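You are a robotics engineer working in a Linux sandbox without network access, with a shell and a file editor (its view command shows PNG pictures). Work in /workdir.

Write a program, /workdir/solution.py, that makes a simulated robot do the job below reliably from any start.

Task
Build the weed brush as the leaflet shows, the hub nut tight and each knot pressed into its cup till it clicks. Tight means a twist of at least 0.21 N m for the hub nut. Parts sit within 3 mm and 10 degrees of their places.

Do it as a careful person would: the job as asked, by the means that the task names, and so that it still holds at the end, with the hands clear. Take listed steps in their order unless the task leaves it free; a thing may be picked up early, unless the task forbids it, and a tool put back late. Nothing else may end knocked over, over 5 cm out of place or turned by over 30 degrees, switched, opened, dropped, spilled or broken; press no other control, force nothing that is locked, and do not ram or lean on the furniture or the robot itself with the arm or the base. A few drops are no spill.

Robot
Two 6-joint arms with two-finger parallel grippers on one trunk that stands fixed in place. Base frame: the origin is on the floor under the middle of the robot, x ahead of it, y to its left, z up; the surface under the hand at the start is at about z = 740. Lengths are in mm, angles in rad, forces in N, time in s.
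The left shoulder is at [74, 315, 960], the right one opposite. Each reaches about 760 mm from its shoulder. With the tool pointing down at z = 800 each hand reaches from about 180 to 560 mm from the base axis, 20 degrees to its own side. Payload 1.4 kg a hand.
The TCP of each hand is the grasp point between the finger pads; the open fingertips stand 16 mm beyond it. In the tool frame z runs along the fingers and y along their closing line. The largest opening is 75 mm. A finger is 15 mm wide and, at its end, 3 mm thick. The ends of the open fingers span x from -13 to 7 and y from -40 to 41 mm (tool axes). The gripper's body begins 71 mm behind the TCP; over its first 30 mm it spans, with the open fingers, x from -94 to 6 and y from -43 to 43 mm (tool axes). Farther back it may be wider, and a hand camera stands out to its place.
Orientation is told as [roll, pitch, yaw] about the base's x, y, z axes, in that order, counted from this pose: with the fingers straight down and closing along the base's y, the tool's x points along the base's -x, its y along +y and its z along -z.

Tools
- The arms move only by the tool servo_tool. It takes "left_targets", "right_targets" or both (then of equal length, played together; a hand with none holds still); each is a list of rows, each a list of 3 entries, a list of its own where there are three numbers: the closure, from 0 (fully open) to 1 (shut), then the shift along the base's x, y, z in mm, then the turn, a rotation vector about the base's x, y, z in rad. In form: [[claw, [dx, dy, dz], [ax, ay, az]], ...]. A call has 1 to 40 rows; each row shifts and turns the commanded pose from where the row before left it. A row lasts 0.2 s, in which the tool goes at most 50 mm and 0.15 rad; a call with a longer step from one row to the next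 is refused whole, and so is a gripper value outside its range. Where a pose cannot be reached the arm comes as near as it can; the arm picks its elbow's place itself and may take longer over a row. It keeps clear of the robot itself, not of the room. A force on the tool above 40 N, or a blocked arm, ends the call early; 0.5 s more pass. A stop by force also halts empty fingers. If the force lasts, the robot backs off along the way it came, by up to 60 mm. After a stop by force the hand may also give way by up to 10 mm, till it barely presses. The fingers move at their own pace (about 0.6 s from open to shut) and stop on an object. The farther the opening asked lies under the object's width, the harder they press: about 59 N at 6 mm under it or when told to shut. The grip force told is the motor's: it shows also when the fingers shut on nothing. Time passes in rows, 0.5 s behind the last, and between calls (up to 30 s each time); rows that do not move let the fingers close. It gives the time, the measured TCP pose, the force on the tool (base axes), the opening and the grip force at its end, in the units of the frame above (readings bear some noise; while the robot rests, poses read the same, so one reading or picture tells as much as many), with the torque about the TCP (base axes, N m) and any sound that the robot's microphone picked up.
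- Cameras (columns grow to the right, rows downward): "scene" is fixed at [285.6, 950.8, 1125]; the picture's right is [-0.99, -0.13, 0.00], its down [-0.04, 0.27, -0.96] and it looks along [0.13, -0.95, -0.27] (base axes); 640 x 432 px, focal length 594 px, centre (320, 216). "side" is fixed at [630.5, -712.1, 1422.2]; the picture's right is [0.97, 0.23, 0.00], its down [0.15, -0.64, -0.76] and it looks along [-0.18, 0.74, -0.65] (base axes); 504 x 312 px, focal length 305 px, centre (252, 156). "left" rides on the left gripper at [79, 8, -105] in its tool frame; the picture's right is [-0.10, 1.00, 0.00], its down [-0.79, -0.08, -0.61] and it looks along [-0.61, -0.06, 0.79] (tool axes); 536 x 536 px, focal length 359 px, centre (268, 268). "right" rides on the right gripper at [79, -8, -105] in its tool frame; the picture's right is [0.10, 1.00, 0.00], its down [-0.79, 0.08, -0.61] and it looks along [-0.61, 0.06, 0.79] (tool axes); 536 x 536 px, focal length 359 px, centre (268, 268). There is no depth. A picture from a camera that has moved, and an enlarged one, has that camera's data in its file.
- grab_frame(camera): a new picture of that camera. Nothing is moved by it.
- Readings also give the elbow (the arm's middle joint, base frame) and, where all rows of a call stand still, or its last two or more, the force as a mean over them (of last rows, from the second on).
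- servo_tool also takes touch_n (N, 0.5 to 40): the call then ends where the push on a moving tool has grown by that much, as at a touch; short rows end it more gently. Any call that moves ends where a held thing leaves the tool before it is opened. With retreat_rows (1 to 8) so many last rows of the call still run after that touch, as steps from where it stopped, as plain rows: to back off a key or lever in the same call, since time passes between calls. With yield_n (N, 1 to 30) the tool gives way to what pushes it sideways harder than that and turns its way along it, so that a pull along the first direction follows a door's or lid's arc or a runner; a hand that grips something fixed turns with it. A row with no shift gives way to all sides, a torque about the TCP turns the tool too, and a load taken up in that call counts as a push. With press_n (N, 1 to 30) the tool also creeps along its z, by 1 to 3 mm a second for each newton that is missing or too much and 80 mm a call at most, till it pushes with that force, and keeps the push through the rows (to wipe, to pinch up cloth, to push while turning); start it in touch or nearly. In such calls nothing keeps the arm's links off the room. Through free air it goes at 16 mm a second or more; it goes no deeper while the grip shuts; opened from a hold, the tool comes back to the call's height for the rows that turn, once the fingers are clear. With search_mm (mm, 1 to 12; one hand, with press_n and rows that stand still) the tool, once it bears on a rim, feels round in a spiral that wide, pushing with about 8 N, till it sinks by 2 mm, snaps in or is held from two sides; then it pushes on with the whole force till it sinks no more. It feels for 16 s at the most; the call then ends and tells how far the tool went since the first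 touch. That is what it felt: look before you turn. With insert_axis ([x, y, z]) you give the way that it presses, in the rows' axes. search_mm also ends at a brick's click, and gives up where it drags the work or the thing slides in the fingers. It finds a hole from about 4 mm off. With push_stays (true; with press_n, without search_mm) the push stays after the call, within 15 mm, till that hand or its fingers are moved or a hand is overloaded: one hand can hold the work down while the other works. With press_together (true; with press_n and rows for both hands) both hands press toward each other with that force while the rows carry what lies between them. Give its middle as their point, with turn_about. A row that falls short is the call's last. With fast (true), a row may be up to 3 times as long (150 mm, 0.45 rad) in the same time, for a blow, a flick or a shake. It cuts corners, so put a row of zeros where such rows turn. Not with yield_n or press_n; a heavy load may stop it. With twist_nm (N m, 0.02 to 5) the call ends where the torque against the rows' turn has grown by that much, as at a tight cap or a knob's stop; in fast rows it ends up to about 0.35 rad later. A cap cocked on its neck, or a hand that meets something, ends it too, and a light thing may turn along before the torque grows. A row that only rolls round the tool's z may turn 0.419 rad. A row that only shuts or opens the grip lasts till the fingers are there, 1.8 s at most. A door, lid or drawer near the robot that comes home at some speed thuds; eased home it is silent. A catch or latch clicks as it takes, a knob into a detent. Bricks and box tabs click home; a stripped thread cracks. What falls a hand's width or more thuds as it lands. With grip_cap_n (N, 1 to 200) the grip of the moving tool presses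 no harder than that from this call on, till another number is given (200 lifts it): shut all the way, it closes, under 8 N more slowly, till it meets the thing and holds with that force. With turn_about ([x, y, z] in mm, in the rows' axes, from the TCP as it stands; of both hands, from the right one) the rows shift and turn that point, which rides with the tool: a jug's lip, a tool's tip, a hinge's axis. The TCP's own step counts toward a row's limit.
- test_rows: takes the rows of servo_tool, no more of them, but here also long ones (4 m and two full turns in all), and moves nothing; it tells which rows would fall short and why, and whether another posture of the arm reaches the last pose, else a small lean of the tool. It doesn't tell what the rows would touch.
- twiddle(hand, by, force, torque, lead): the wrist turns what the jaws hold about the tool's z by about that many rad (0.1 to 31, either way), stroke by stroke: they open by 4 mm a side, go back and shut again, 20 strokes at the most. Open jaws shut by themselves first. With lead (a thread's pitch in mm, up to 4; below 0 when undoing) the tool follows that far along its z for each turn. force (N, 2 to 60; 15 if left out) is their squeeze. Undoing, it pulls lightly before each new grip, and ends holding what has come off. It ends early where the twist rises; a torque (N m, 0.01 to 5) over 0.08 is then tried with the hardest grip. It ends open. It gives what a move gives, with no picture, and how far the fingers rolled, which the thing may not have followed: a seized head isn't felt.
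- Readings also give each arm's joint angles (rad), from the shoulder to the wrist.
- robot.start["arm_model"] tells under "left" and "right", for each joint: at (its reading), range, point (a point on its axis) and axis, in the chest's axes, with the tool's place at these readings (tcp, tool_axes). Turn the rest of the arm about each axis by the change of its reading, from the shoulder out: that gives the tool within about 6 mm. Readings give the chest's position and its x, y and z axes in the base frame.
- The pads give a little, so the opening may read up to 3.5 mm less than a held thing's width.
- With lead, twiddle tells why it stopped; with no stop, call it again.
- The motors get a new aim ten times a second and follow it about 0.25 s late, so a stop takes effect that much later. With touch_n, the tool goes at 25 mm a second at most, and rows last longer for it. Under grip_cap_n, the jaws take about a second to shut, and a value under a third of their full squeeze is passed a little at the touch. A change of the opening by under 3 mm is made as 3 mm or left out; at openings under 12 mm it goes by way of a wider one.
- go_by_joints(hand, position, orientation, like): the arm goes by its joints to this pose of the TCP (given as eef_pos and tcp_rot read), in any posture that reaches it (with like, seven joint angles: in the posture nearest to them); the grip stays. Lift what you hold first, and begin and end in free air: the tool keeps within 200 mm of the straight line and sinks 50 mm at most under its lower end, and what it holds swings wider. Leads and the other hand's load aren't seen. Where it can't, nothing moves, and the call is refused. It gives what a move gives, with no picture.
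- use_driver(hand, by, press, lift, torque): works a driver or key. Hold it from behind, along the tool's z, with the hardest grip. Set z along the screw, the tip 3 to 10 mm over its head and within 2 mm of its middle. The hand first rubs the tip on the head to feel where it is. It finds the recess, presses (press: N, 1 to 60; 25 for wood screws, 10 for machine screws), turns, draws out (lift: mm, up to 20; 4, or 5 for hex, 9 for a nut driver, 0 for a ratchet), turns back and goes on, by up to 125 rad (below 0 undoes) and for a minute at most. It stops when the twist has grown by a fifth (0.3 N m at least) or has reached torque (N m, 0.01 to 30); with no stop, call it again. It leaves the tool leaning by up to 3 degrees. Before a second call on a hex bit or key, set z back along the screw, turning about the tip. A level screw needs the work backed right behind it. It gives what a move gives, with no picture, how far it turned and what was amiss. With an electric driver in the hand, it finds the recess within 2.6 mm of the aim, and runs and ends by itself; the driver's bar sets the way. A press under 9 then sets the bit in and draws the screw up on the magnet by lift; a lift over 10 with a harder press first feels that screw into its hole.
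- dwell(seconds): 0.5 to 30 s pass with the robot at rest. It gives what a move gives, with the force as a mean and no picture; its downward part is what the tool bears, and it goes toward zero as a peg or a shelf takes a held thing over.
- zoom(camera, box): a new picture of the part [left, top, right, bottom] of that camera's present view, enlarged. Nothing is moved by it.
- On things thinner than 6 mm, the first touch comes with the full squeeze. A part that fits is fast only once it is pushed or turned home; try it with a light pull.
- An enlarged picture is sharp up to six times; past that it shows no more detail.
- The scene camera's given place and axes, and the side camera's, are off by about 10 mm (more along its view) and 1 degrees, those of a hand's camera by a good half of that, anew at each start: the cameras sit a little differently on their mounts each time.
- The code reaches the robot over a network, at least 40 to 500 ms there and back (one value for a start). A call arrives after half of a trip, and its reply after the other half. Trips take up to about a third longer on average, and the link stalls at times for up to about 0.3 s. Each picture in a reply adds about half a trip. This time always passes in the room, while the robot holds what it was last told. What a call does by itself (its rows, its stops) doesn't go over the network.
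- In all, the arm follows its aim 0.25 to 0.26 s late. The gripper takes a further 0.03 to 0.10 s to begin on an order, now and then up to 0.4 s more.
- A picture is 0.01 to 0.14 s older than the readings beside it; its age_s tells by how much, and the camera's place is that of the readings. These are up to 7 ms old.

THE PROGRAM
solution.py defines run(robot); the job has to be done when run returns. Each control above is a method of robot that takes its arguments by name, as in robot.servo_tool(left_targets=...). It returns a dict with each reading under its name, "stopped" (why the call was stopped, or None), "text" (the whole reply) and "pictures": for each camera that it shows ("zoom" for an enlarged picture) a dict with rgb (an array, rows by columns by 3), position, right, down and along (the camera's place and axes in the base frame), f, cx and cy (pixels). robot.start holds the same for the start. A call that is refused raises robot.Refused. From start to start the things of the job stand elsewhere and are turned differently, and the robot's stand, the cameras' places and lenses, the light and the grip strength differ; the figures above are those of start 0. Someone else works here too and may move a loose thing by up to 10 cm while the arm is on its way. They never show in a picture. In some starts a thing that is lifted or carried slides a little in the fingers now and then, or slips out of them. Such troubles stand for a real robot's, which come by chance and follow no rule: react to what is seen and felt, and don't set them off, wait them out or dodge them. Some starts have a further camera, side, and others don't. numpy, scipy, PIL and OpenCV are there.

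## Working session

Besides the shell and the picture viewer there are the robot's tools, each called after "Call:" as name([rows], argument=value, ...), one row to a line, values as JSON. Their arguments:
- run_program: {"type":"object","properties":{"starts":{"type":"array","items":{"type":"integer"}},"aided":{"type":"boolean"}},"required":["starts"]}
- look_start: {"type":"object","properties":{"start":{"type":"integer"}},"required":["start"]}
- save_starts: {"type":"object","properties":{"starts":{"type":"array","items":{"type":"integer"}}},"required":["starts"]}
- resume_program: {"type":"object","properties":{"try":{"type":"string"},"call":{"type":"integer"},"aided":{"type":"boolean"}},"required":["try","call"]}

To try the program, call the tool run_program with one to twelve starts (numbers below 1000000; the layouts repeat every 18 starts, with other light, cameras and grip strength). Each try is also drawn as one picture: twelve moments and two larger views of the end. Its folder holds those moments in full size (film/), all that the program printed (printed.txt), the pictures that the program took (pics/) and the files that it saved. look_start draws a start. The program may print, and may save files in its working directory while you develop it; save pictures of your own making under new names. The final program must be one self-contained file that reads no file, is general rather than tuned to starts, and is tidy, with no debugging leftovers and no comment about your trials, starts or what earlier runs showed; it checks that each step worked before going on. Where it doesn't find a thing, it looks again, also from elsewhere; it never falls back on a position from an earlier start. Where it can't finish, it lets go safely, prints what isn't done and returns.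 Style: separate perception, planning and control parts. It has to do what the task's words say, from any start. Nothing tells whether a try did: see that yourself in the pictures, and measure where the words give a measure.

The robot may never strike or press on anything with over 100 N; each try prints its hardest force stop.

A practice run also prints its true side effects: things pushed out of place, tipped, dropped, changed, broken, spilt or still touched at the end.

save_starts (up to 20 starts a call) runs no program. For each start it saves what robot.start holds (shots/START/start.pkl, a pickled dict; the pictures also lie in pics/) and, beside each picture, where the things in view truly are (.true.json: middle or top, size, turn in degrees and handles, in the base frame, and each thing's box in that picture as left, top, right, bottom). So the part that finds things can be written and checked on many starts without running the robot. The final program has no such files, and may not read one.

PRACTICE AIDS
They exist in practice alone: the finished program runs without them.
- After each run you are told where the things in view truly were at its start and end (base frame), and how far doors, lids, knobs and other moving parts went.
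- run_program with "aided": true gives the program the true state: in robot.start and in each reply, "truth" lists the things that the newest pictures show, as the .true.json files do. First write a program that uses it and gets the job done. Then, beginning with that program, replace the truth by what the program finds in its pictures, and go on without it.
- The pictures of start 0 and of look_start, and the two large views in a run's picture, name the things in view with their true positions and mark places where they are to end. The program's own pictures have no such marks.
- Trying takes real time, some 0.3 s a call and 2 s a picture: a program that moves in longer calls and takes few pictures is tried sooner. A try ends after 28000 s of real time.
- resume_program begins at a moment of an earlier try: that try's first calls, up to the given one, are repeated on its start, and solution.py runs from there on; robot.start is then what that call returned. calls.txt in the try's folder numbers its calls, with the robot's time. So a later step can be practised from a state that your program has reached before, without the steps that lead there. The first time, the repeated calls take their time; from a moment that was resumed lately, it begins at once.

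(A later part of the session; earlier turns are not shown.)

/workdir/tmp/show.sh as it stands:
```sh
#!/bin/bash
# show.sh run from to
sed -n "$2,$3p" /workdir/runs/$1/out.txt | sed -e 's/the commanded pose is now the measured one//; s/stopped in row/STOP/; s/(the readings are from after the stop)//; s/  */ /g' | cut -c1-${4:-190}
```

Call:
run_program(starts=[108,109,110,111,112,114,117,118,119,232], aided=true)

```text
start 108: the program ran to its end; ended at 1764 s after 774 calls; force stops 0; side effects: none; picture: runs/035_start108/film.png
truly, at the start (base frame, mm): drive hub middle [348.0, 200.0, 756.0], turned -76.0 degrees; hub nut middle [595.0, -333.0, 759.0], turned -157.0 degrees; white knot middle [600.0, 222.0, 758.0], turned -6.0 degrees; white knot middle [470.0, 224.0, 779.0], turned 92.0 degrees; white knot middle [410.0, 337.0, 779.0], turned -90.0 degrees; white knot middle [580.0, -171.0, 758.0], turned 67.0 degrees; white knot middle [410.0, -221.0, 779.0], turned -90.0 degrees; white knot middle [619.0, -129.0, 758.0], turned -7.0 degrees; brown knot middle [552.0, 180.0, 758.0], turned 50.0 degrees; brown knot middle [591.0, 357.0, 758.0], turned -131.0 degrees; brown knot middle [470.0, 337.0, 779.0], turned -90.0 degrees; brown knot middle [470.0, -165.0, 779.0], turned -90.0 degrees; brown knot middle [569.0, -217.0, 758.0], turned 179.0 degrees; brown knot middle [353.0, -330.0, 758.0], turned -70.0 degrees; black knot middle [530.0, 225.0, 779.0], turned -90.0 degrees; black knot middle [530.0, 281.0, 779.0], turned -90.0 degrees
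truly, at the end (base frame, mm): drive hub middle [505.0, 30.0, 766.0], turned -90.0 degrees; hub nut middle [505.0, 31.0, 784.0], turned -133.0 degrees; white knot middle [505.0, -25.0, 790.0], turned 7.0 degrees; white knot middle [553.0, 3.0, 790.0], turned 75.0 degrees; white knot middle [553.0, 59.0, 790.0], turned -120.0 degrees; white knot middle [456.0, 3.0, 790.0], turned 41.0 degrees; white knot middle [505.0, 87.0, 790.0], turned -61.0 degrees; white knot middle [456.0, 59.0, 790.0], turned -66.0 degrees; brown knot middle [555.0, -57.0, 790.0], turned 38.0 degrees; brown knot middle [454.0, -57.0, 790.0], turned 21.0 degrees; brown knot middle [606.0, 31.0, 790.0], turned -124.0 degrees; brown knot middle [555.0, 118.0, 790.0], turned -63.0 degrees; brown knot middle [404.0, 31.0, 790.0], turned -65.0 degrees; brown knot middle [454.0, 118.0, 790.0], turned -162.0 degrees; black knot middle [505.0, 132.0, 790.0], turned -103.0 degrees; black knot middle [592.0, 81.0, 790.0], turned -107.0 degrees

start 109: the program ran to its end; ended at 1443 s after 772 calls; force stops 0; side effects: none; picture: runs/035_start109/film.png
truly, at the start (base frame, mm): drive hub middle [340.0, 378.0, 756.0], turned -109.0 degrees; hub nut middle [587.0, -284.0, 759.0], turned -159.0 degrees; white knot middle [541.0, 181.0, 758.0], turned 89.0 degrees; white knot middle [586.0, 255.0, 758.0], turned 107.0 degrees; white knot middle [572.0, 294.0, 758.0], turned -11.0 degrees; white knot middle [410.0, -165.0, 779.0], turned -90.0 degrees; white knot middle [410.0, -221.0, 779.0], turned -90.0 degrees; white knot middle [563.0, -378.0, 758.0], turned -97.0 degrees; brown knot middle [418.0, 181.0, 758.0], turned 119.0 degrees; brown knot middle [597.0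, 186.0, 758.0], turned -48.0 degrees; brown knot middle [470.0, 337.0, 779.0], turned -90.0 degrees; brown knot middle [465.0, -131.0, 758.0], turned 69.0 degrees; brown knot middle [470.0, -221.0, 779.0], turned -90.0 degrees; brown knot middle [401.0, -360.0, 758.0], turned 43.0 degrees; black knot middle [530.0, 225.0, 779.0], turned -90.0 degrees; black knot middle [470.0, 225.0, 780.0], turned 2.0 degrees
truly, at the end (base frame, mm): drive hub middle [505.0, 31.0, 766.0], turned -150.0 degrees; hub nut middle [505.0, 31.0, 784.0], turned -141.0 degrees; white knot middle [457.0, 3.0, 790.0], turned 179.0 degrees; white knot middle [457.0, 59.0, 790.0], turned -147.0 degrees; white knot middle [505.0, -25.0, 790.0], turned -129.0 degrees; white knot middle [554.0, 59.0, 790.0], turned -66.0 degrees; white knot middle [554.0, 3.0, 790.0], turned -72.0 degrees; white knot middle [505.0, 87.0, 790.0], turned -51.0 degrees; brown knot middle [455.0, 118.0, 790.0], turned 146.0 degrees; brown knot middle [455.0, -57.0, 790.0], turned -122.0 degrees; brown knot middle [606.0, 31.0, 790.0], turned -121.0 degrees; brown knot middle [404.0, 31.0, 790.0], turned -38.0 degrees; brown knot middle [556.0, -57.0, 790.0], turned -78.0 degrees; brown knot middle [556.0, 118.0, 790.0], turned -18.0 degrees; black knot middle [593.0, -20.0, 790.0], turned -149.0 degrees; black knot middle [593.0, 81.0, 790.0], turned -5.0 degrees

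start 110: the program ran to its end; ended at 1564 s after 794 calls; force stops 0; side effects: none; picture: runs/035_start110/film.png
truly, at the start (base frame, mm): drive hub middle [289.0, -10.0, 756.0], turned 2.0 degrees; hub nut middle [303.0, 85.0, 759.0], turned -156.0 degrees; white knot middle [327.0, 142.0, 758.0], turned 175.0 degrees; white knot middle [395.0, 138.0, 758.0], turned 99.0 degrees; white knot middle [534.0, 245.0, 758.0], turned 69.0 degrees; white knot middle [541.0, -249.0, 758.0], turned 56.0 degrees; white knot middle [542.0, -204.0, 758.0], turned -103.0 degrees; white knot middle [402.0, -365.0, 758.0], turned 94.0 degrees; brown knot middle [331.0, 190.0, 779.0], turned -178.0 degrees; brown knot middle [323.0, 288.0, 758.0], turned -160.0 degrees; brown knot middle [530.0, 290.0, 758.0], turned 162.0 degrees; brown knot middle [503.0, -161.0, 758.0], turned 108.0 degrees; brown knot middle [528.0, -297.0, 758.0], turned -152.0 degrees; brown knot middle [476.0, -410.0, 758.0], turned -18.0 degrees; black knot middle [420.0, 288.0, 779.0], turned 136.0 degrees; black knot middle [480.0, 231.0, 779.0], turned -90.0 degrees
truly, at the end (base frame, mm): drive hub middle [455.0, -19.0, 766.0], turned -31.0 degrees; hub nut middle [455.0, -20.0, 784.0], turned 167.0 degrees; white knot middle [455.0, 36.0, 790.0], turned 50.0 degrees; white knot middle [407.0, 8.0, 790.0], turned -166.0 degrees; white knot middle [455.0, -76.0, 790.0], turned 52.0 degrees; white knot middle [504.0, -48.0, 790.0], turned 64.0 degrees; white knot middle [504.0, 8.0, 790.0], turned 161.0 degrees; white knot middle [407.0, -48.0, 790.0], turned -131.0 degrees; brown knot middle [556.0, -20.0, 790.0], turned 150.0 degrees; brown knot middle [354.0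, -20.0, 790.0], turned 35.0 degrees; brown knot middle [506.0, -107.0, 790.0], turned 125.0 degrees; brown knot middle [506.0, 68.0, 790.0], turned 136.0 degrees; brown knot middle [405.0, -107.0, 790.0], turned 20.0 degrees; brown knot middle [405.0, 68.0, 790.0], turned -160.0 degrees; black knot middle [543.0, 31.0, 790.0], turned 109.0 degrees; black knot middle [455.0, -121.0, 790.0], turned -129.0 degrees

start 111: the program ran to its end; ended at 1614 s after 789 calls; force stops 0; side effects: none; picture: runs/035_start111/film.png
truly, at the start (base frame, mm): drive hub middle [433.0, 404.0, 756.0], turned -123.0 degrees; hub nut middle [356.0, -261.0, 759.0], turned 12.0 degrees; white knot middle [410.0, 225.0, 779.0], turned -90.0 degrees; white knot middle [368.0, 267.0, 758.0], turned -163.0 degrees; white knot middle [410.0, 337.0, 779.0], turned -90.0 degrees; white knot middle [586.0, -231.0, 758.0], turned 4.0 degrees; white knot middle [410.0, -221.0, 779.0], turned -90.0 degrees; white knot middle [591.0, -282.0, 758.0], turned -31.0 degrees; brown knot middle [470.0, 197.0, 758.0], turned 77.0 degrees; brown knot middle [470.0, 281.0, 779.0], turned -90.0 degrees; brown knot middle [519.0, 371.0, 758.0], turned 59.0 degrees; brown knot middle [449.0, -117.0, 758.0], turned 93.0 degrees; brown knot middle [572.0, -162.0, 758.0], turned 150.0 degrees; brown knot middle [531.0, -351.0, 758.0], turned -173.0 degrees; black knot middle [579.0, 177.0, 758.0], turned 124.0 degrees; black knot middle [530.0, 281.0, 779.0], turned -90.0 degrees
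truly, at the end (base frame, mm): drive hub middle [506.0, 31.0, 766.0], turned -148.0 degrees; hub nut middle [506.0, 31.0, 784.0], turned 17.0 degrees; white knot middle [553.0, 61.0, 790.0], turned -104.0 degrees; white knot middle [509.0, -25.0, 790.0], turned 146.0 degrees; white knot middle [503.0, 87.0, 790.0], turned -118.0 degrees; white knot middle [456.0, 56.0, 790.0], turned -73.0 degrees; white knot middle [556.0, 5.0, 790.0], turned -70.0 degrees; white knot middle [459.0, 0.0, 790.0], turned -70.0 degrees; brown knot middle [405.0, 26.0, 790.0], turned -58.0 degrees; brown knot middle [607.0, 36.0, 790.0], turned -113.0 degrees; brown knot middle [460.0, -59.0, 790.0], turned -81.0 degrees; brown knot middle [552.0, 121.0, 790.0], turned -32.0 degrees; brown knot middle [561.0, -54.0, 790.0], turned 67.0 degrees; brown knot middle [451.0, 116.0, 790.0], turned -44.0 degrees; black knot middle [511.0, -70.0, 790.0], turned -156.0 degrees; black knot middle [591.0, 86.0, 790.0], turned -113.0 degrees

start 112: the program ran to its end; ended at 1762 s after 775 calls; force stops 0; side effects: none; picture: runs/035_start112/film.png
truly, at the start (base frame, mm): drive hub middle [296.0, -63.0, 756.0], turned -69.0 degrees; hub nut middle [276.0, -368.0, 759.0], turned -134.0 degrees; white knot middle [319.0, 276.0, 758.0], turned 161.0 degrees; white knot middle [515.0, 260.0, 758.0], turned -178.0 degrees; white knot middle [420.0, 137.0, 758.0], turned 88.0 degrees; white knot middle [360.0, -215.0, 779.0], turned -90.0 degrees; white knot middle [360.0, -271.0, 779.0], turned -90.0 degrees; white knot middle [571.0, -250.0, 758.0], turned 14.0 degrees; brown knot middle [533.0, 165.0, 758.0], turned -138.0 degrees; brown knot middle [372.0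, 122.0, 758.0], turned -97.0 degrees; brown knot middle [502.0, 129.0, 758.0], turned 107.0 degrees; brown knot middle [420.0, -215.0, 779.0], turned -90.0 degrees; brown knot middle [420.0, -271.0, 779.0], turned -90.0 degrees; brown knot middle [372.0, -403.0, 758.0], turned -173.0 degrees; black knot middle [325.0, 207.0, 758.0], turned 155.0 degrees; black knot middle [480.0, 231.0, 779.0], turned -90.0 degrees
truly, at the end (base frame, mm): drive hub middle [454.0, -21.0, 766.0], turned -148.0 degrees; hub nut middle [454.0, -21.0, 784.0], turned -58.0 degrees; white knot middle [456.0, -77.0, 790.0], turned -143.0 degrees; white knot middle [406.0, -50.0, 790.0], turned 80.0 degrees; white knot middle [404.0, 6.0, 790.0], turned 62.0 degrees; white knot middle [503.0, -47.0, 790.0], turned -78.0 degrees; white knot middle [501.0, 9.0, 790.0], turned -62.0 degrees; white knot middle [452.0, 35.0, 790.0], turned -3.0 degrees; brown knot middle [353.0, -24.0, 790.0], turned 121.0 degrees; brown knot middle [406.0, -110.0, 790.0], turned 99.0 degrees; brown knot middle [400.0, 65.0, 790.0], turned -152.0 degrees; brown knot middle [555.0, -17.0, 790.0], turned -73.0 degrees; brown knot middle [507.0, -106.0, 790.0], turned -69.0 degrees; brown knot middle [501.0, 68.0, 790.0], turned 162.0 degrees; black knot middle [368.0, -74.0, 790.0], turned 51.0 degrees; black knot middle [543.0, -68.0, 790.0], turned -116.0 degrees

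start 114: the program ran to its end; ended at 1467 s after 766 calls; force stops 0; side effects: none; picture: runs/035_start114/film.png
truly, at the start (base frame, mm): drive hub middle [270.0, 192.0, 755.0], turned 33.0 degrees; hub nut middle [294.0, -178.0, 759.0], turned -2.0 degrees; white knot middle [360.0, 225.0, 779.0], turned -90.0 degrees; white knot middle [434.0, 184.0, 758.0], turned -141.0 degrees; white knot middle [360.0, 337.0, 779.0], turned -90.0 degrees; white knot middle [360.0, -165.0, 779.0], turned -90.0 degrees; white knot middle [360.0, -221.0, 779.0], turned -90.0 degrees; white knot middle [275.0, 54.0, 756.0], turned 65.0 degrees; brown knot middle [384.0, 179.0, 758.0], turned -135.0 degrees; brown knot middle [548.0, 189.0, 758.0], turned 48.0 degrees; brown knot middle [420.0, 337.0, 779.0], turned -90.0 degrees; brown knot middle [538.0, -151.0, 758.0], turned 69.0 degrees; brown knot middle [518.0, -207.0, 758.0], turned -42.0 degrees; brown knot middle [431.0, -311.0, 758.0], turned 71.0 degrees; black knot middle [480.0, 225.0, 779.0], turned -90.0 degrees; black knot middle [523.0, 240.0, 758.0], turned 164.0 degrees
truly, at the end (base frame, mm): drive hub middle [453.0, 30.0, 766.0], turned -86.0 degrees; hub nut middle [453.0, 30.0, 784.0], turned 14.0 degrees; white knot middle [501.0, 59.0, 790.0], turned -103.0 degrees; white knot middle [405.0, 1.0, 790.0], turned 52.0 degrees; white knot middle [452.0, 86.0, 790.0], turned -124.0 degrees; white knot middle [454.0, -26.0, 790.0], turned -81.0 degrees; white knot middle [502.0, 3.0, 790.0], turned -73.0 degrees; white knot middle [404.0, 57.0, 790.0], turned -152.0 degrees; brown knot middle [401.0, 117.0, 790.0], turned -125.0 degrees; brown knot middle [505.0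, -56.0, 790.0], turned 25.0 degrees; brown knot middle [554.0, 32.0, 790.0], turned -122.0 degrees; brown knot middle [502.0, 118.0, 790.0], turned 147.0 degrees; brown knot middle [352.0, 28.0, 790.0], turned -56.0 degrees; brown knot middle [404.0, -58.0, 790.0], turned -151.0 degrees; black knot middle [540.0, 82.0, 790.0], turned -101.0 degrees; black knot middle [367.0, -22.0, 790.0], turned 109.0 degrees

start 117: the program ran to its end; ended at 1508 s after 806 calls; force stops 0; side effects: none; picture: runs/035_start117/film.png
truly, at the start (base frame, mm): drive hub middle [338.0, 82.0, 756.0], turned 10.0 degrees; hub nut middle [329.0, -272.0, 759.0], turned 32.0 degrees; white knot middle [451.0, 183.0, 758.0], turned 84.0 degrees; white knot middle [410.0, 281.0, 779.0], turned -90.0 degrees; white knot middle [382.0, 358.0, 758.0], turned 176.0 degrees; white knot middle [597.0, -192.0, 758.0], turned -24.0 degrees; white knot middle [580.0, -258.0, 758.0], turned -2.0 degrees; white knot middle [570.0, -351.0, 758.0], turned 76.0 degrees; brown knot middle [406.0, 195.0, 779.0], turned 101.0 degrees; brown knot middle [470.0, 281.0, 779.0], turned -90.0 degrees; brown knot middle [526.0, 194.0, 758.0], turned 111.0 degrees; brown knot middle [426.0, -130.0, 758.0], turned 118.0 degrees; brown knot middle [470.0, -221.0, 779.0], turned -90.0 degrees; brown knot middle [502.0, -321.0, 758.0], turned -141.0 degrees; black knot middle [578.0, 346.0, 758.0], turned 137.0 degrees; black knot middle [573.0, 262.0, 758.0], turned 22.0 degrees
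truly, at the end (base frame, mm): drive hub middle [505.0, 29.0, 766.0], turned 32.0 degrees; hub nut middle [505.0, 29.0, 784.0], turned 3.0 degrees; white knot middle [456.0, 56.0, 790.0], turned 45.0 degrees; white knot middle [553.0, 58.0, 790.0], turned -114.0 degrees; white knot middle [457.0, 0.0, 790.0], turned 103.0 degrees; white knot middle [506.0, -27.0, 790.0], turned 165.0 degrees; white knot middle [504.0, 85.0, 790.0], turned -59.0 degrees; white knot middle [554.0, 2.0, 790.0], turned -135.0 degrees; brown knot middle [606.0, 30.0, 790.0], turned 92.0 degrees; brown knot middle [555.0, 117.0, 790.0], turned -108.0 degrees; brown knot middle [456.0, -59.0, 790.0], turned -168.0 degrees; brown knot middle [404.0, 28.0, 790.0], turned -64.0 degrees; brown knot middle [557.0, -58.0, 790.0], turned -76.0 degrees; brown knot middle [454.0, 116.0, 790.0], turned -53.0 degrees; black knot middle [418.0, -23.0, 790.0], turned 96.0 degrees; black knot middle [506.0, -72.0, 790.0], turned 5.0 degrees

start 118: the program ran to its end; ended at 1718 s after 818 calls; force stops 0; side effects: none; picture: runs/035_start118/film.png
truly, at the start (base frame, mm): drive hub middle [390.0, 204.0, 756.0], turned -95.0 degrees; hub nut middle [518.0, -370.0, 759.0], turned -52.0 degrees; white knot middle [460.0, 225.0, 779.0], turned -90.0 degrees; white knot middle [460.0, 281.0, 779.0], turned -90.0 degrees; white knot middle [460.0, 337.0, 779.0], turned -90.0 degrees; white knot middle [634.0, -256.0, 758.0], turned -99.0 degrees; white knot middle [460.0, -130.0, 758.0], turned -111.0 degrees; white knot middle [392.0, -190.0, 758.0], turned -141.0 degrees; brown knot middle [549.0, 176.0, 758.0], turned 32.0 degrees; brown knot middle [652.0, 218.0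, 758.0], turned 58.0 degrees; brown knot middle [520.0, 337.0, 779.0], turned -90.0 degrees; brown knot middle [602.0, -123.0, 758.0], turned 50.0 degrees; brown knot middle [520.0, -221.0, 779.0], turned -90.0 degrees; brown knot middle [384.0, -292.0, 757.0], turned 151.0 degrees; black knot middle [447.0, 183.0, 758.0], turned 62.0 degrees; black knot middle [635.0, 297.0, 758.0], turned 32.0 degrees
truly, at the end (base frame, mm): drive hub middle [557.0, 31.0, 766.0], turned -88.0 degrees; hub nut middle [557.0, 30.0, 784.0], turned -26.0 degrees; white knot middle [606.0, 4.0, 790.0], turned -105.0 degrees; white knot middle [555.0, 86.0, 790.0], turned -108.0 degrees; white knot middle [604.0, 60.0, 790.0], turned -118.0 degrees; white knot middle [509.0, 1.0, 790.0], turned 65.0 degrees; white knot middle [507.0, 57.0, 790.0], turned -169.0 degrees; white knot middle [558.0, -26.0, 790.0], turned 177.0 degrees; brown knot middle [456.0, 27.0, 790.0], turned -88.0 degrees; brown knot middle [503.0, 116.0, 790.0], turned -68.0 degrees; brown knot middle [604.0, 119.0, 790.0], turned -111.0 degrees; brown knot middle [509.0, -59.0, 790.0], turned 106.0 degrees; brown knot middle [610.0, -55.0, 790.0], turned -78.0 degrees; brown knot middle [657.0, 34.0, 790.0], turned -33.0 degrees; black knot middle [646.0, -17.0, 790.0], turned 175.0 degrees; black knot middle [471.0, -23.0, 790.0], turned 100.0 degrees

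start 119: the program ran to its end; ended at 1676 s after 764 calls; force stops 0; side effects: none; picture: runs/035_start119/film.png
truly, at the start (base frame, mm): drive hub middle [384.0, 392.0, 756.0], turned 62.0 degrees; hub nut middle [296.0, -205.0, 759.0], turned -48.0 degrees; white knot middle [532.0, 184.0, 758.0], turned 43.0 degrees; white knot middle [360.0, 281.0, 779.0], turned -90.0 degrees; white knot middle [360.0, 337.0, 779.0], turned -90.0 degrees; white knot middle [360.0, -165.0, 779.0], turned -90.0 degrees; white knot middle [546.0, -240.0, 758.0], turned -69.0 degrees; white knot middle [298.0, -112.0, 758.0], turned 73.0 degrees; brown knot middle [420.0, 225.0, 779.0], turned -90.0 degrees; brown knot middle [523.0, 278.0, 758.0], turned 37.0 degrees; brown knot middle [537.0, 317.0, 758.0], turned 40.0 degrees; brown knot middle [420.0, -165.0, 779.0], turned -90.0 degrees; brown knot middle [537.0, -113.0, 758.0], turned 11.0 degrees; brown knot middle [454.0, -316.0, 758.0], turned 67.0 degrees; black knot middle [318.0, 221.0, 758.0], turned -175.0 degrees; black knot middle [480.0, 281.0, 779.0], turned -90.0 degrees
truly, at the end (base frame, mm): drive hub middle [455.0, 30.0, 766.0], turned 32.0 degrees; hub nut middle [454.0, 29.0, 784.0], turned -74.0 degrees; white knot middle [406.0, 1.0, 790.0], turned -156.0 degrees; white knot middle [503.0, 58.0, 790.0], turned -111.0 degrees; white knot middle [454.0, 85.0, 790.0], turned -123.0 degrees; white knot middle [503.0, 2.0, 790.0], turned -82.0 degrees; white knot middle [406.0, 57.0, 790.0], turned 161.0 degrees; white knot middle [455.0, -27.0, 790.0], turned -162.0 degrees; brown knot middle [504.0, 117.0, 790.0], turned -101.0 degrees; brown knot middle [405.0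, -59.0, 790.0], turned -151.0 degrees; brown knot middle [506.0, -57.0, 790.0], turned 46.0 degrees; brown knot middle [555.0, 31.0, 790.0], turned -78.0 degrees; brown knot middle [353.0, 28.0, 790.0], turned -67.0 degrees; brown knot middle [403.0, 116.0, 790.0], turned -122.0 degrees; black knot middle [456.0, -72.0, 790.0], turned -75.0 degrees; black knot middle [542.0, -20.0, 790.0], turned -118.0 degrees

start 232: the program ran to its end; ended at 2294 s after 1204 calls; force stops 0; side effects: wb black5 on the floor; wb disc is still touched; wb black2 is still touched; picture: runs/035_start232/film.png
truly, at the start (base frame, mm): drive hub middle [199.0, 39.0, 754.0], turned -66.0 degrees; hub nut middle [486.0, -192.0, 759.0], turned 45.0 degrees; white knot middle [343.0, 25.0, 779.0], turned -45.0 degrees; white knot middle [303.0, 64.0, 779.0], turned -45.0 degrees; white knot middle [385.0, 67.0, 779.0], turned -22.0 degrees; white knot middle [634.0, -186.0, 758.0], turned -32.0 degrees; white knot middle [658.0, -291.0, 779.0], turned -45.0 degrees; white knot middle [541.0, -313.0, 754.0], turned -67.0 degrees; brown knot middle [480.0, 158.0, 758.0], turned 80.0 degrees; brown knot middle [346.0, 107.0, 779.0], turned -45.0 degrees; brown knot middle [382.0, 230.0, 758.0], turned 49.0 degrees; brown knot middle [715.0, -99.0, 758.0], turned -121.0 degrees; brown knot middle [585.0, -235.0, 758.0], turned 115.0 degrees; brown knot middle [597.0, -367.0, 755.0], turned -91.0 degrees; black knot middle [428.0, 110.0, 779.0], turned -45.0 degrees; black knot middle [422.0, 208.0, 758.0], turned 118.0 degrees
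truly, at the end (base frame, mm): drive hub middle [270.0, -330.0, 901.0], turned -141.0 degrees; hub nut middle [265.0, -325.0, 917.0], turned 4.0 degrees; white knot middle [307.0, -288.0, 921.0], turned -102.0 degrees; white knot middle [271.0, -376.0, 940.0], turned -116.0 degrees; white knot middle [221.0, -359.0, 923.0], turned -83.0 degrees; white knot middle [257.0, -271.0, 904.0], turned 19.0 degrees; white knot middle [315.0, -341.0, 939.0], turned -52.0 degrees; white knot middle [213.0, -307.0, 905.0], turned -63.0 degrees; brown knot middle [227.0, -415.0, 942.0], turned -19.0 degrees; brown knot middle [324.0, -396.0, 958.0], turned -114.0 degrees; brown knot middle [166.0, -343.0, 906.0], turned 52.0 degrees; brown knot middle [204.0, -251.0, 886.0], turned 45.0 degrees; brown knot middle [302.0, -232.0, 902.0], turned -73.0 degrees; brown knot middle [362.0, -304.0, 938.0], turned -85.0 degrees; black knot middle [355.0, -354.0, 952.0], turned -105.0 degrees; black knot middle [186.0, -388.0, 924.0], turned 55.0 degrees
```

```bash
cd /workdir; for s in 108 109 110 111 112 114 117 118 119 232; do echo == $s snaps $(grep -c snap runs/035_start$s/out.txt) $(grep TIGHT runs/035_start$s/out.txt) $(grep -E '^END|GAVE|Enough' runs/035_start$s/out.txt); grep -n '!!!' runs/035_start$s/out.txt | sed -E "s/\['.*'([a-z_]+)', '([a-z_]+)', '([a-z_]+)', '([a-z_]+)', '([a-z_]+)'\]/[\1 \2 \3 \4 \5]/" | cut -c1-150 | head -20; done
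```

```text
== 108 snaps 18 TIGHT 0.38 2157 END t= 1764.1 free [[], [], []]
1140:!!! the black knot has moved in the left hand [whole go_on persist fit_knot hand_over]
== 109 snaps 18 TIGHT 0.38 2163 END t= 1443.3 free [[], [], []]
957:!!! the left hand was stopped: it cannot go as far [enter lower bear follow play]
978:!!! the left hand was stopped: it cannot go as far [enter lower bear follow play]
== 110 snaps 18 TIGHT 0.36 2172 END t= 1564.4 free [[], [], []]
555:!!! the white knot has moved in the left hand [whole go_on persist fit_knot hand_over]
== 111 snaps 18 TIGHT 0.39 2166 END t= 1614.1 free [[], [], []]
== 112 snaps 18 TIGHT 0.38 2181 END t= 1761.5 free [[], [], []]
== 114 snaps 18 TIGHT 0.35 2157 END t= 1467.3 free [[], [], []]
86:!!! the hub cannot be taken as planned [fit_hub carry_to fetch pick inspect]
== 117 snaps 18 TIGHT 0.35 2157 END t= 1508.0 free [[], [], []]
587:!!! a closer look shows a white knot [persist fit_knot take_knot pick inspect]
== 118 snaps 18 TIGHT 0.43 2166 END t= 1717.4 free [[], [], []]
== 119 snaps 18 TIGHT 0.35 2160 END t= 1675.5 free [[], [], []]
100:!!! the right hand was stopped: it cannot go as far [enter post_watcher move follow play]
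111:!!! the right hand was stopped: it cannot go as far [enter post_watcher move follow play]
== 232 snaps 17 TIGHT 0.37 2157 GAVE UP END t= 2293.7 free [[], [], [9]]
86:!!! the hub cannot be taken as planned [fit_hub carry_to fetch pick inspect]
97:!!! the hub cannot be taken as planned [fit_hub carry_to fetch pick inspect]
1372:!!! the left hand did not get hold of the black knot [whole go_on persist fit_knot hand_over]
1386:!!! the black knot slipped out of the right hand [hand_over reach move follow play]
1482:!!! no loose black knot is to be seen [go_on persist fit_knot take_knot find]
1530:!!! no loose black knot is to be seen [go_on persist fit_knot take_knot find]
1580:!!! no loose black knot is to be seen [go_on persist fit_knot take_knot find]
1625:!!! no hand can bring a black knot to a cup [whole go_on persist fit_knot take_knot]
1658:!!! the cups do not show where they were [go_on persist fit_knot enter aim]
1679:!!! the cups do not show where they were [go_on persist fit_knot enter aim]
1682:!!! the knot slipped out of the left hand [reach send_home move follow play]
1711:!!! no hand can bring a black knot to a cup [whole go_on persist fit_knot take_knot]
1735:!!! no hand can bring a black knot to a cup [whole go_on persist fit_knot take_knot]
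1823:!!! the cups do not show where they were [go_on persist fit_knot enter aim]
1832:!!! the right hand was stopped: it cannot go as far [lay_down line trace follow play]
```

```bash
cd /workdir && tmp/show.sh 035_start232 1340 1392 200
```

```text
 #827 t=1583.5 r[16] p=[720.5, -359.0, 807.5] F=[0.9, -0.9, 0.7] Mz=-0.02 w=34.2 
 #828 zoom right
 seen black knot [ 792.46 -310.38 758.75] ax=[0.4 0.91 0.09] tilt=84.8 q 0.64 open 19.0 cost 18.4
 #829 t=1585.9 r[5] p=[748.7, -341.9, 795.3] F=[-5.4, 1.2, 1.0] Mz=0.03 w=19.2 
 off [ 0.1 -0.5 2. ] 0.4 elbow 61
 #830 t=1587.3 r[4] p=[757.4, -335.7, 788.4] F=[-5.0, 0.5, 0.6] Mz=0.01 w=19.2 
 off [ 0.9 1.5 -0.1] 0.2 elbow 56
 #831 t=1589.1 r[6] p=[770.7, -331.1, 780.3] F=[-2.5, 0.3, 0.2] Mz=-0.01 w=19.2 
 off [-0. -1.4 0.4] 0.2 elbow 47
 #832 t=1591.1 r[7] p=[770.1, -331.2, 777.7] F=[-0.5, -0.3, 3.9] Mz=0.0 w=19.2 
 #833 t=1593.9 r[8] p=[770.3, -331.3, 776.7] F=[0.0, -0.2, 2.8] Mz=0.0 w=12.8 {'grip_cap_n': 6} 
 #834 t=1596.1 r[8] p=[770.2, -331.5, 776.7] F=[-0.8, 0.1, 2.7] Mz=-0.03 w=12.5 {'grip_cap_n': 15} 
 take True True 12.5 part in tool [ 2.6 -1.96 15.41] [-0.77 -0. 0.64]
 #835 t=1597.7 r[5] p=[767.9, -328.3, 787.0] F=[7.0, -1.4, -2.8] Mz=0.03 w=12.5 
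 off [-2.3 3.1 -6.6] 0.9 elbow 48
PASS from right to seat 52.0
 #836 t=1601.6 r[14] p=[477.9, -4.6, 896.8] F=[-0.2, 0.8, -0.3] Mz=0.01 w=12.5 
 #838 t=1605.5 l[16] p=[508.3, 79.9, 944.1] F=[0.4, 0.2, 0.2] Mz=-0.01 w=44.8 
 #839 zoom right
 #840 zoom left
 inhand q 0.88 dfoot [ 3.75 0.3 -1.6 ] dtop [ 6.14 -2.64 1.11] black knot [511.33 11.45 888.09] ax=[0.45 0.75 0.48] tilt=61.1
 #842 t=1609.9 l[12] p=[530.5, 49.5, 916.6] F=[2.6, -0.3, -0.4] Mz=0.02 w=44.8 
 off [-79.6 20.8 -31.9] 1.8 elbow 20
 #843 t=1613.5 l[15] p=[533.0, 41.5, 913.0] F=[3.7, -2.0, 0.6] Mz=-0.04 w=44.8 
 off [-16.9 3.9 -8.8] 0.5 elbow 25
 #844 t=1615.5 l[7] p=[532.1, 31.2, 906.0] F=[0.1, 0.1, -0.4] Mz=-0.01 w=44.8 
 off [-1.3 0.2 4. ] 0.9 elbow 34
 #845 t=1616.5 l[2] p=[535.0, 31.1, 908.7] F=[2.4, -0.3, 0.6] Mz=0.04 w=44.8 
 off [-2.7 0.2 5.6] 1.1 elbow 31
 #846 t=1617.5 l[2] p=[535.0, 31.1, 908.8] F=[2.2, -0.6, 0.3] Mz=-0.01 w=44.8 
 #847 t=1619.6 l[7] p=[529.3, 69.4, 976.6] F=[-0.6, 0.5, 0.3] Mz=-0.01 w=44.8 
 off [-848.4 184.5 -336.1] 3.3 elbow 14
!!! the left hand did not get hold of the black knot ['<module>', 'run', 'whole', 'go_on', 'persist', 'fit_knot', 'hand_over']
Trouble: the left hand did not get hold of the black knot.
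 #848 t=1624.0 r[18] p=[276.3, -406.1, 981.3] F=[-2.1, 1.3, -1.4] Mz=-0.06 w=12.2 
 #849 t=1627.9 l[16] p=[490.1, -1.8, 918.1] F=[-3.1, 1.8, -1.2] Mz=0.01 w=74.9 
 #850 zoom left
 DISC_TURN -1
 disc None []
 #851 t=1631.3 l[12] p=[485.4, 10.5, 907.0] F=[-0.5, -0.2, 0.6] Mz=-0.03 w=74.9 
 #852 zoom left
 DISC_TURN 0
 disc None []
PASS from right to seat 52.0
 #853 t=1636.1 l[16] p=[280.2, 393.8, 983.0] F=[0.7, 0.1, 0.4] Mz=-0.02 w=74.9 
 #854 t=1638.3 r[17] p=[445.5, -274.6, 894.2] F=[1.9, -0.3, 0.2] Mz=0.01 w=0.0 STOP 8 (right hand): the held thing left the tool; ['heard: thud']
!!! the black knot slipped out of the right hand ['persist', 'fit_knot', 'hand_over', 'reach', 'move', 'follow', 'play']
Trouble: the black knot slipped out of the right hand.
 #855 t=1639.5 r[2] p=[445.5, -274.9, 894.3] F=[0.3, -0.1, -0.4] Mz=0.0 w=24.0 {'grip_cap_n': 200} 
 #856 t=1642.5 r[12] p=[497.9, -218.7, 919.4] F=[-1.0, -0.4, -0.4] Mz=0.02 w=74.9 
 #857 zoom right
 #858 t=1645.8 r[12] p=[499.8, -306.7, 912.1] F=[-1.7, -0.2, 0.4] Mz=0.01 w=74.9 
 #859 zoom right
```

View /workdir/runs/035_start232/film.png

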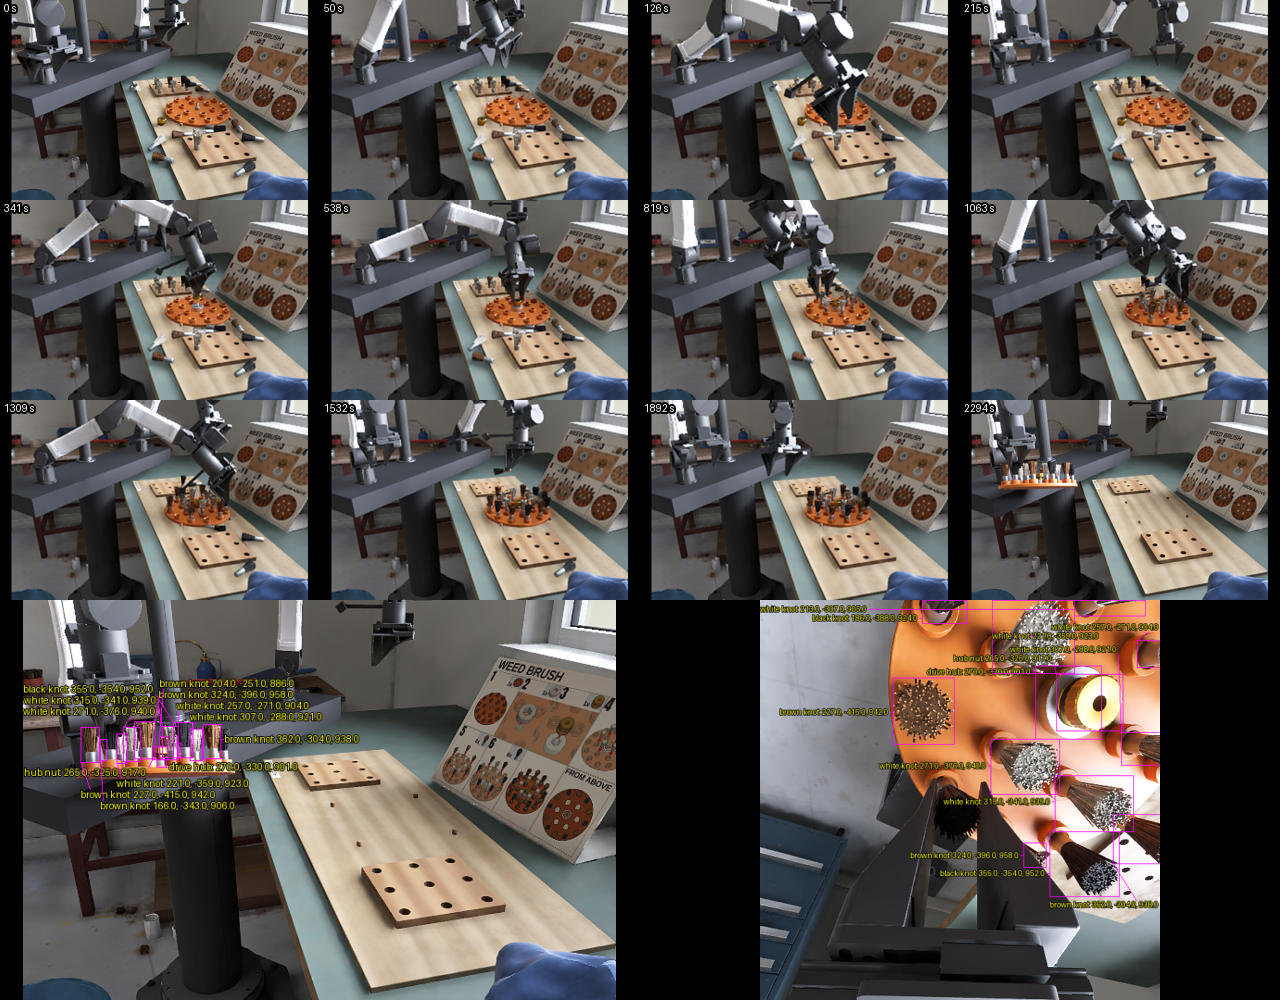

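```bash
cd /workdir && tmp/show.sh 035_start232 1620 1712 200 | grep -v -E '^ off|zoom' | cut -c1-170 | awk 'NR<=16 || /PICK|seen|take|!!!|disc|DISC|cups|ENTER|LAY|inhand|PASS/'; echo ...; tmp/show.sh 035_start232 1712 1850 200 | grep -E 'PICK|seen|take|!!!|disc|DISC|cups|ENTER|LAY|inhand|PASS|GAVE|Trouble' | cut -c1-190; tail -12 runs/035_start232/out.txt | cut -c1-200
```

```text
 #1067 t=2000.6 r[8] p=[660.4, -156.8, 894.2] F=[2.1, 0.0, 0.6] Mz=0.03 w=74.9 
 #1069 t=2003.0 r[8] p=[575.9, -65.8, 899.0] F=[-3.4, -2.1, -1.0] Mz=0.03 w=74.9 
 #1071 t=2006.6 r[14] p=[276.5, -404.3, 981.1] F=[1.2, -0.1, 0.6] Mz=0.02 w=74.9 
!!! no hand can bring a black knot to a cup ['_run_code', '<module>', 'run', 'whole', 'go_on', 'persist', 'fit_knot', 'take_knot']
Trouble: no hand can bring a black knot to a cup.
 #1072 t=2022.3 l[18] p=[488.3, 2.9, 918.3] F=[-0.1, 0.0, -0.2] Mz=0.0 w=74.9 
 DISC_TURN 17
 disc None []
 #1074 t=2026.2 l[14] p=[282.2, 392.1, 982.6] F=[-0.2, -1.1, -1.1] Mz=-0.02 w=74.9 
 #1075 t=2030.2 r[17] p=[508.2, -50.1, 933.5] F=[-1.4, -0.5, -0.5] Mz=-0.05 w=74.9 
 DISC_TURN 17
 disc (array([550.2, -46.1]), 43.44) []
PICK left knot [513.21 -8.16 789.5 ] [0. 0. 1.] seat 52.0 angle 30 open 36.5 cost 0.4
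 #1077 t=2034.2 r[13] p=[273.5, -406.3, 978.9] F=[2.0, -0.9, 0.2] Mz=-0.02 w=74.9 
 #1078 t=2038.3 l[17] p=[486.8, 26.1, 863.2] F=[-0.5, 0.7, -0.2] Mz=0.02 w=46.7 
 seen knot [517.99 -12.81 789.5 ] ax=[0. 0. 1.] tilt=0.0 | ERR [ 6.2 -6.8 -0.9] tilt=0 yaw=52.0 white knot q 0.76 open 36.5 cost 0.4
 take True False 21.8 part in tool [-0.4 -0.22 6.63] [-0.5 -0. -0.87]
ENTER left [480.79 27.18 759.5 ] lean 30
 cups left [-3.1 -0.2 -0.8] q 0.19
 cups right [-2. 3.2 0.3] q 0.14
!!! the cups do not show where they were ['run', 'whole', 'go_on', 'persist', 'fit_knot', 'enter', 'aim']
Trouble: the cups do not show where they were.
 DISC_TURN 1
 disc None []
 DISC_TURN -12
 disc None []
ENTER left [480.79 27.18 759.5 ] lean 30
 cups left [ 1.3 3.3 -0.1] q 0.12
 cups right [9.4 7.6 8.7] q 0.26
!!! the cups do not show where they were ['run', 'whole', 'go_on', 'persist', 'fit_knot', 'enter', 'aim']
Trouble: the cups do not show where they were.
!!! the knot slipped out of the left hand ['go_on', 'persist', 'check_disc', 'reach', 'send_home', 'move', 'follow', 'play']
 DISC_TURN -18
 disc None []
 DISC_TURN 5
 disc None []
 DISC_TURN 11
 disc None []
 DISC_TURN -13
 disc None []
!!! no hand can bring a black knot to a cup ['_run_code', '<module>', 'run', 'whole', 'go_on', 'persist', 'fit_knot', 'take_knot']
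...
Trouble: no hand can bring a black knot to a cup.
 DISC_TURN -17
 disc None []
 DISC_TURN 4
 disc None []
 DISC_TURN -20
 disc None []
 DISC_TURN 4
 disc None []
!!! no hand can bring a black knot to a cup ['_run_code', '<module>', 'run', 'whole', 'go_on', 'persist', 'fit_knot', 'take_knot']
Trouble: no hand can bring a black knot to a cup.
 DISC_TURN -18
 disc None []
 DISC_TURN 3
 disc None []
 DISC_TURN 12
 disc None []
 DISC_TURN -14
 disc None []
PICK right black knot [502.23 51.16 795.16] [ 0.05 -0.02 1. ] seat 52.0 angle 30 open 36.5 cost 0.7
 seen black knot [506.4 52.34 790.15] ax=[-0.17 -0.14 0.98] tilt=12.7 q 0.63 open 36.5 cost 2.2
 take True False 23.0 part in tool [0.31 0.43 6.23] [-0.5 0. -0.86]
ENTER right [480.79 27.18 759.5 ] lean 30
 cups right [-3.6 -6.4 -2.7] q 0.18
 cups left [ 8.9 -13.3 6.1] q 0.4
 inhand q 0.68 dfoot [5.92 9.44 6.75] dtop [ 0.87 -0.97 6.42] black knot [473.84 21.22 815.61] ax=[-0.04 -0.12 0.99] tilt=7.1
 cups right [2. 0.5 0.4] q 0.24
 cups left [-3.6 -1.8 -0.9] q 0.11
!!! the cups do not show where they were ['run', 'whole', 'go_on', 'persist', 'fit_knot', 'enter', 'aim']
Trouble: the cups do not show where they were.
GAVE UP
LAY right black knot
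!!! the right hand was stopped: it cannot go as far ['tidy_up', 'lay_down', 'line', 'trace', 'follow', 'play']
Trouble: the right hand was stopped: it cannot go as far.
Trouble: the cups do not show where they were.
GAVE UP
    #1200 t=2278.3  r[3] p=[482.2, 12.3, 869.2] F=[4.2, 2.6, -7.0] Mz=0.07 w=22.1   
      off [ 3.1  1.2 -0.9] 0.6 elbow 49
LAY right black knot
    #1201 t=2282.9  l[12] p=[280.7, 396.1, 978.1] F=[-0.2, 0.0, 0.0] Mz=0.0 w=74.9   
    #1202 t=2285.9  r[12] p=[338.6, 184.9, 884.9] F=[10.6, -6.4, -1.4] Mz=0.14 w=22.4   
    #1203 t=2288.4  r[9] p=[352.7, 193.7, 839.9] F=[2.0, -2.6, 0.1] Mz=0.01 w=22.4  stopped in row 8 (right hand): the arm was blocked; the commanded pose is now the measured one ["right hand out of r
!!! the right hand was stopped: it cannot go as far ['tidy_up', 'lay_down', 'line', 'trace', 'follow', 'play']
Trouble: the right hand was stopped: it cannot go as far.
    #1204 t=2293.7  r[23] p=[266.6, -410.4, 980.4] F=[0.2, -0.8, -6.5] Mz=0.0 w=22.4   
END t= 2293.7 free [[], [], [9]]
```

```bash
cd /workdir && tmp/show.sh 035_start109 945 992 230 | cut -c1-200;  grep -n -m3 "out of reach" runs/035_start109/out.txt | sed 's/.*out of reach//' | cut -c1-400; grep -n -m3 "out of reach" runs/035_start119/out.txt | sed 's/.*out of reach//' | cut -c1-400; tmp/show.sh 035_start119 94 118 130
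```

```text
 off [-2.4 0. -0.9] 0.2 elbow 115
ENTER left [594.28 -20.76 759.5 ] lean 40
 #574 t=1104.3 l[12] p=[589.6, -31.9, 861.0] F=[1.6, -0.5, 0.4] Mz=0.04 w=22.8 
 #575 t=1108.3 r[17] p=[423.7, -61.7, 934.0] F=[-0.2, 0.4, 0.7] Mz=-0.01 w=74.9 
 #576 zoom left
 #577 zoom right
 cups left [-1.3 0.8 -0.6] q 0.52
 cups right [-1.9 -0.2 -1.1] q 0.7
 inhand q 0.85 dfoot [-3.96 -0.89 0.51] dtop [1.91 1.09 0.19] black knot [593.3 -20.25 819.95] ax=[0.1 0.04 0.99] tilt=5.9 | ERR [ 0.5 -0.2 0.5] tilt=2 yaw=-113.0 black knot
 #578 t=1111.2 l[8] p=[584.8, -32.6, 848.5] F=[1.3, -1.1, -0.2] Mz=-0.02 w=22.8 
 off [-0.3 0. -2.7] 1.1 elbow 66
 #579 t=1112.1 l[7] p=[584.8, -32.6, 848.5] F=[0.8, -1.1, -0.5] Mz=-0.02 w=22.8 ['left hand out of reach, approached as far as the arm can: row 2 (row 2: the arm would meet the other arm; short by 5.0
!!! the left hand was stopped: it cannot go as far ['persist', 'fit_knot', 'enter', 'lower', 'bear', 'follow', 'play']
Trouble: the left hand was stopped: it cannot go as far.
 #581 t=1113.4 l[3] p=[587.0, -33.2, 878.5] F=[-0.1, 0.4, -0.4] Mz=0.0 w=22.8 
 off [ 1.8 -0.9 4.8] 0.7 elbow 63
 #582 t=1116.6 l[13] p=[507.0, 320.9, 923.4] F=[1.1, 0.3, -0.6] Mz=-0.03 w=22.8 
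 #583 t=1120.2 r[15] p=[463.8, 28.5, 931.6] F=[-0.3, -1.2, -0.1] Mz=0.01 w=74.9 
 #584 zoom right
 DISC_TURN 2
 disc (array([505.4, 31.5]), -0.21) []
ENTER left [592.69 -19.33 759.5 ] lean 44
 #585 t=1124.5 r[15] p=[273.3, -406.2, 980.4] F=[1.4, -0.3, 0.2] Mz=0.0 w=74.9 
 #586 t=1127.7 l[13] p=[585.5, -31.1, 861.1] F=[1.4, -0.5, -0.5] Mz=0.0 w=22.8 
 #587 t=1131.8 r[17] p=[422.3, -59.7, 932.1] F=[0.2, 0.6, 0.3] Mz=-0.02 w=74.9 
 #588 zoom left
 #589 zoom right
 cups left [-0.6 -0. -0.2] q 0.66
 cups right [-0.7 -2. -0.9] q 0.67
 inhand q 0.91 dfoot [-0.6 0.57 0.1 ] dtop [0.54 1.18 0.08] black knot [592.35 -18.13 818.92] ax=[0.02 0.01 1. ] tilt=1.4 | ERR [ 0.6 -0.1 0.5] tilt=5 yaw=-118.0 black knot
 #590 t=1134.0 l[5] p=[583.3, -31.7, 850.3] F=[0.2, -0.4, -0.4] Mz=-0.01 w=22.8 
 off [-0.8 0.9 -1.4] 0.4 elbow 70
 #591 t=1134.9 l[6] p=[583.2, -31.9, 849.4] F=[0.3, 0.1, -0.4] Mz=0.01 w=22.8 ['left hand out of reach, approached as far as the arm can: row 2 (row 2: the arm would meet the other arm; short by 6.0 m
!!! the left hand was stopped: it cannot go as far ['persist', 'fit_knot', 'enter', 'lower', 'bear', 'follow', 'play']
Trouble: the left hand was stopped: it cannot go as far.
 #593 t=1136.2 l[3] p=[584.1, -31.7, 876.1] F=[-1.2, 1.1, -0.9] Mz=-0.01 w=22.8 
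 off [-0.1 -1.1 1.6] 0.6 elbow 68
 #594 t=1139.4 l[13] p=[506.7, 320.0, 925.0] F=[2.2, 0.2, -0.5] Mz=0.0 w=22.8 
 #595 t=1143.0 r[15] p=[463.0, 28.6, 935.0] F=[-0.3, 0.7, -0.6] Mz=-0.02 w=74.9 
 #596 zoom right
 DISC_TURN 0
 disc (array([505.6, 31.1]), -0.19) []
PASS from left to seat 11.5
 #597 t=1147.7 r[15] p=[273.3, -408.4, 978.4] F=[0.0, -0.3, 0.1] Mz=-0.03 w=74.9 
 #598 t=1149.7 l[7] p=[475.7, 113.6, 906.9] F=[0.1, -0.1, -0.7] Mz=-0.01 w=22.4 
 #600 t=1154.7 r[22] p=[404.1, 42.4, 905.4] F=[-0.1, -0.8, 0.5] Mz=0.02 w=34.0 
 #601 zoom left
 #602 zoom right
, approached as far as the arm can: row 2 (row 2: the arm would meet the other arm; short by 5.0 mm and 0.0 rad)']
, approached as far as the arm can: row 2 (row 2: the arm would meet the other arm; short by 6.0 mm and 0.0 rad)']
, approached as far as the arm can: row 1 (row 1: the arm would meet the other arm; short by 9.0 mm and 0.0 rad)']
, approached as far as the arm can: row 13 (row 13: the arm would meet the other arm; short by 24.0 mm and 0.07 rad)']
, approached as far as the arm can: row 13 (row 13: the arm would meet the other arm; short by 29.0 mm and 0.07 rad)']
 take True False 42.5 part in tool [-0.17 -0.08 10. ] [-0.09 -0. -1. ]
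 #86 t=198.0 l[3] p=[382.0, 390.7, 783.7] F=[-1.5, -0.9, -1.0] Mz=0.04 w=42.5 
 off [1. 1.2 0.3] 0.2 elbow 106
ENTER left [455.9 29.73 758.5 ] lean 5
 #87 t=201.5 l[13] p=[452.5, 32.8, 822.1] F=[3.9, -1.6, -0.8] Mz=-0.03 w=42.5 
 #88 t=205.1 r[19] p=[329.7, -32.2, 975.3] F=[-1.1, -2.7, -2.3] Mz=0.02 w=75.0 ['right hand out of reach, approached as far as the
!!! the right hand was stopped: it cannot go as far ['fit_hub', 'carry_to', 'enter', 'post_watcher', 'move', 'follow', 'play']
Trouble: the right hand was stopped: it cannot go as far.
 #89 t=208.3 l[12] p=[455.4, 320.8, 918.6] F=[-0.1, 0.0, -0.9] Mz=0.0 w=42.5 
 #90 t=211.8 r[13] p=[429.9, 30.1, 936.5] F=[-1.7, -0.9, -0.8] Mz=0.05 w=75.0 
 #91 zoom right
 DISC_TURN -2
 disc (array([455.9, 29.5]), -0.16) []
ENTER left [455.89 29.49 758.5 ] lean 5
 #92 t=216.5 r[15] p=[277.6, -409.0, 979.3] F=[1.8, -0.8, 0.4] Mz=0.01 w=75.0 
 #93 t=219.8 l[12] p=[456.9, 31.8, 826.4] F=[1.2, -0.4, -0.2] Mz=-0.03 w=42.5 
 #94 t=223.4 r[19] p=[324.8, -18.4, 998.3] F=[0.5, 1.0, -0.4] Mz=-0.05 w=75.0 ['right hand out of reach, approached as far as the 
!!! the right hand was stopped: it cannot go as far ['fit_hub', 'carry_to', 'enter', 'post_watcher', 'move', 'follow', 'play']
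Trouble: the right hand was stopped: it cannot go as far.
 #95 t=226.7 l[12] p=[450.2, 322.2, 916.7] F=[0.7, -0.1, -0.9] Mz=0.05 w=42.5 
 #96 t=230.0 r[12] p=[430.8, 27.7, 935.6] F=[-1.4, -0.6, -0.5] Mz=-0.01 w=75.0 
 #97 zoom right
 DISC_TURN 0
 disc (array([455.8, 29.4]), -0.13) []
LAY left hub
```

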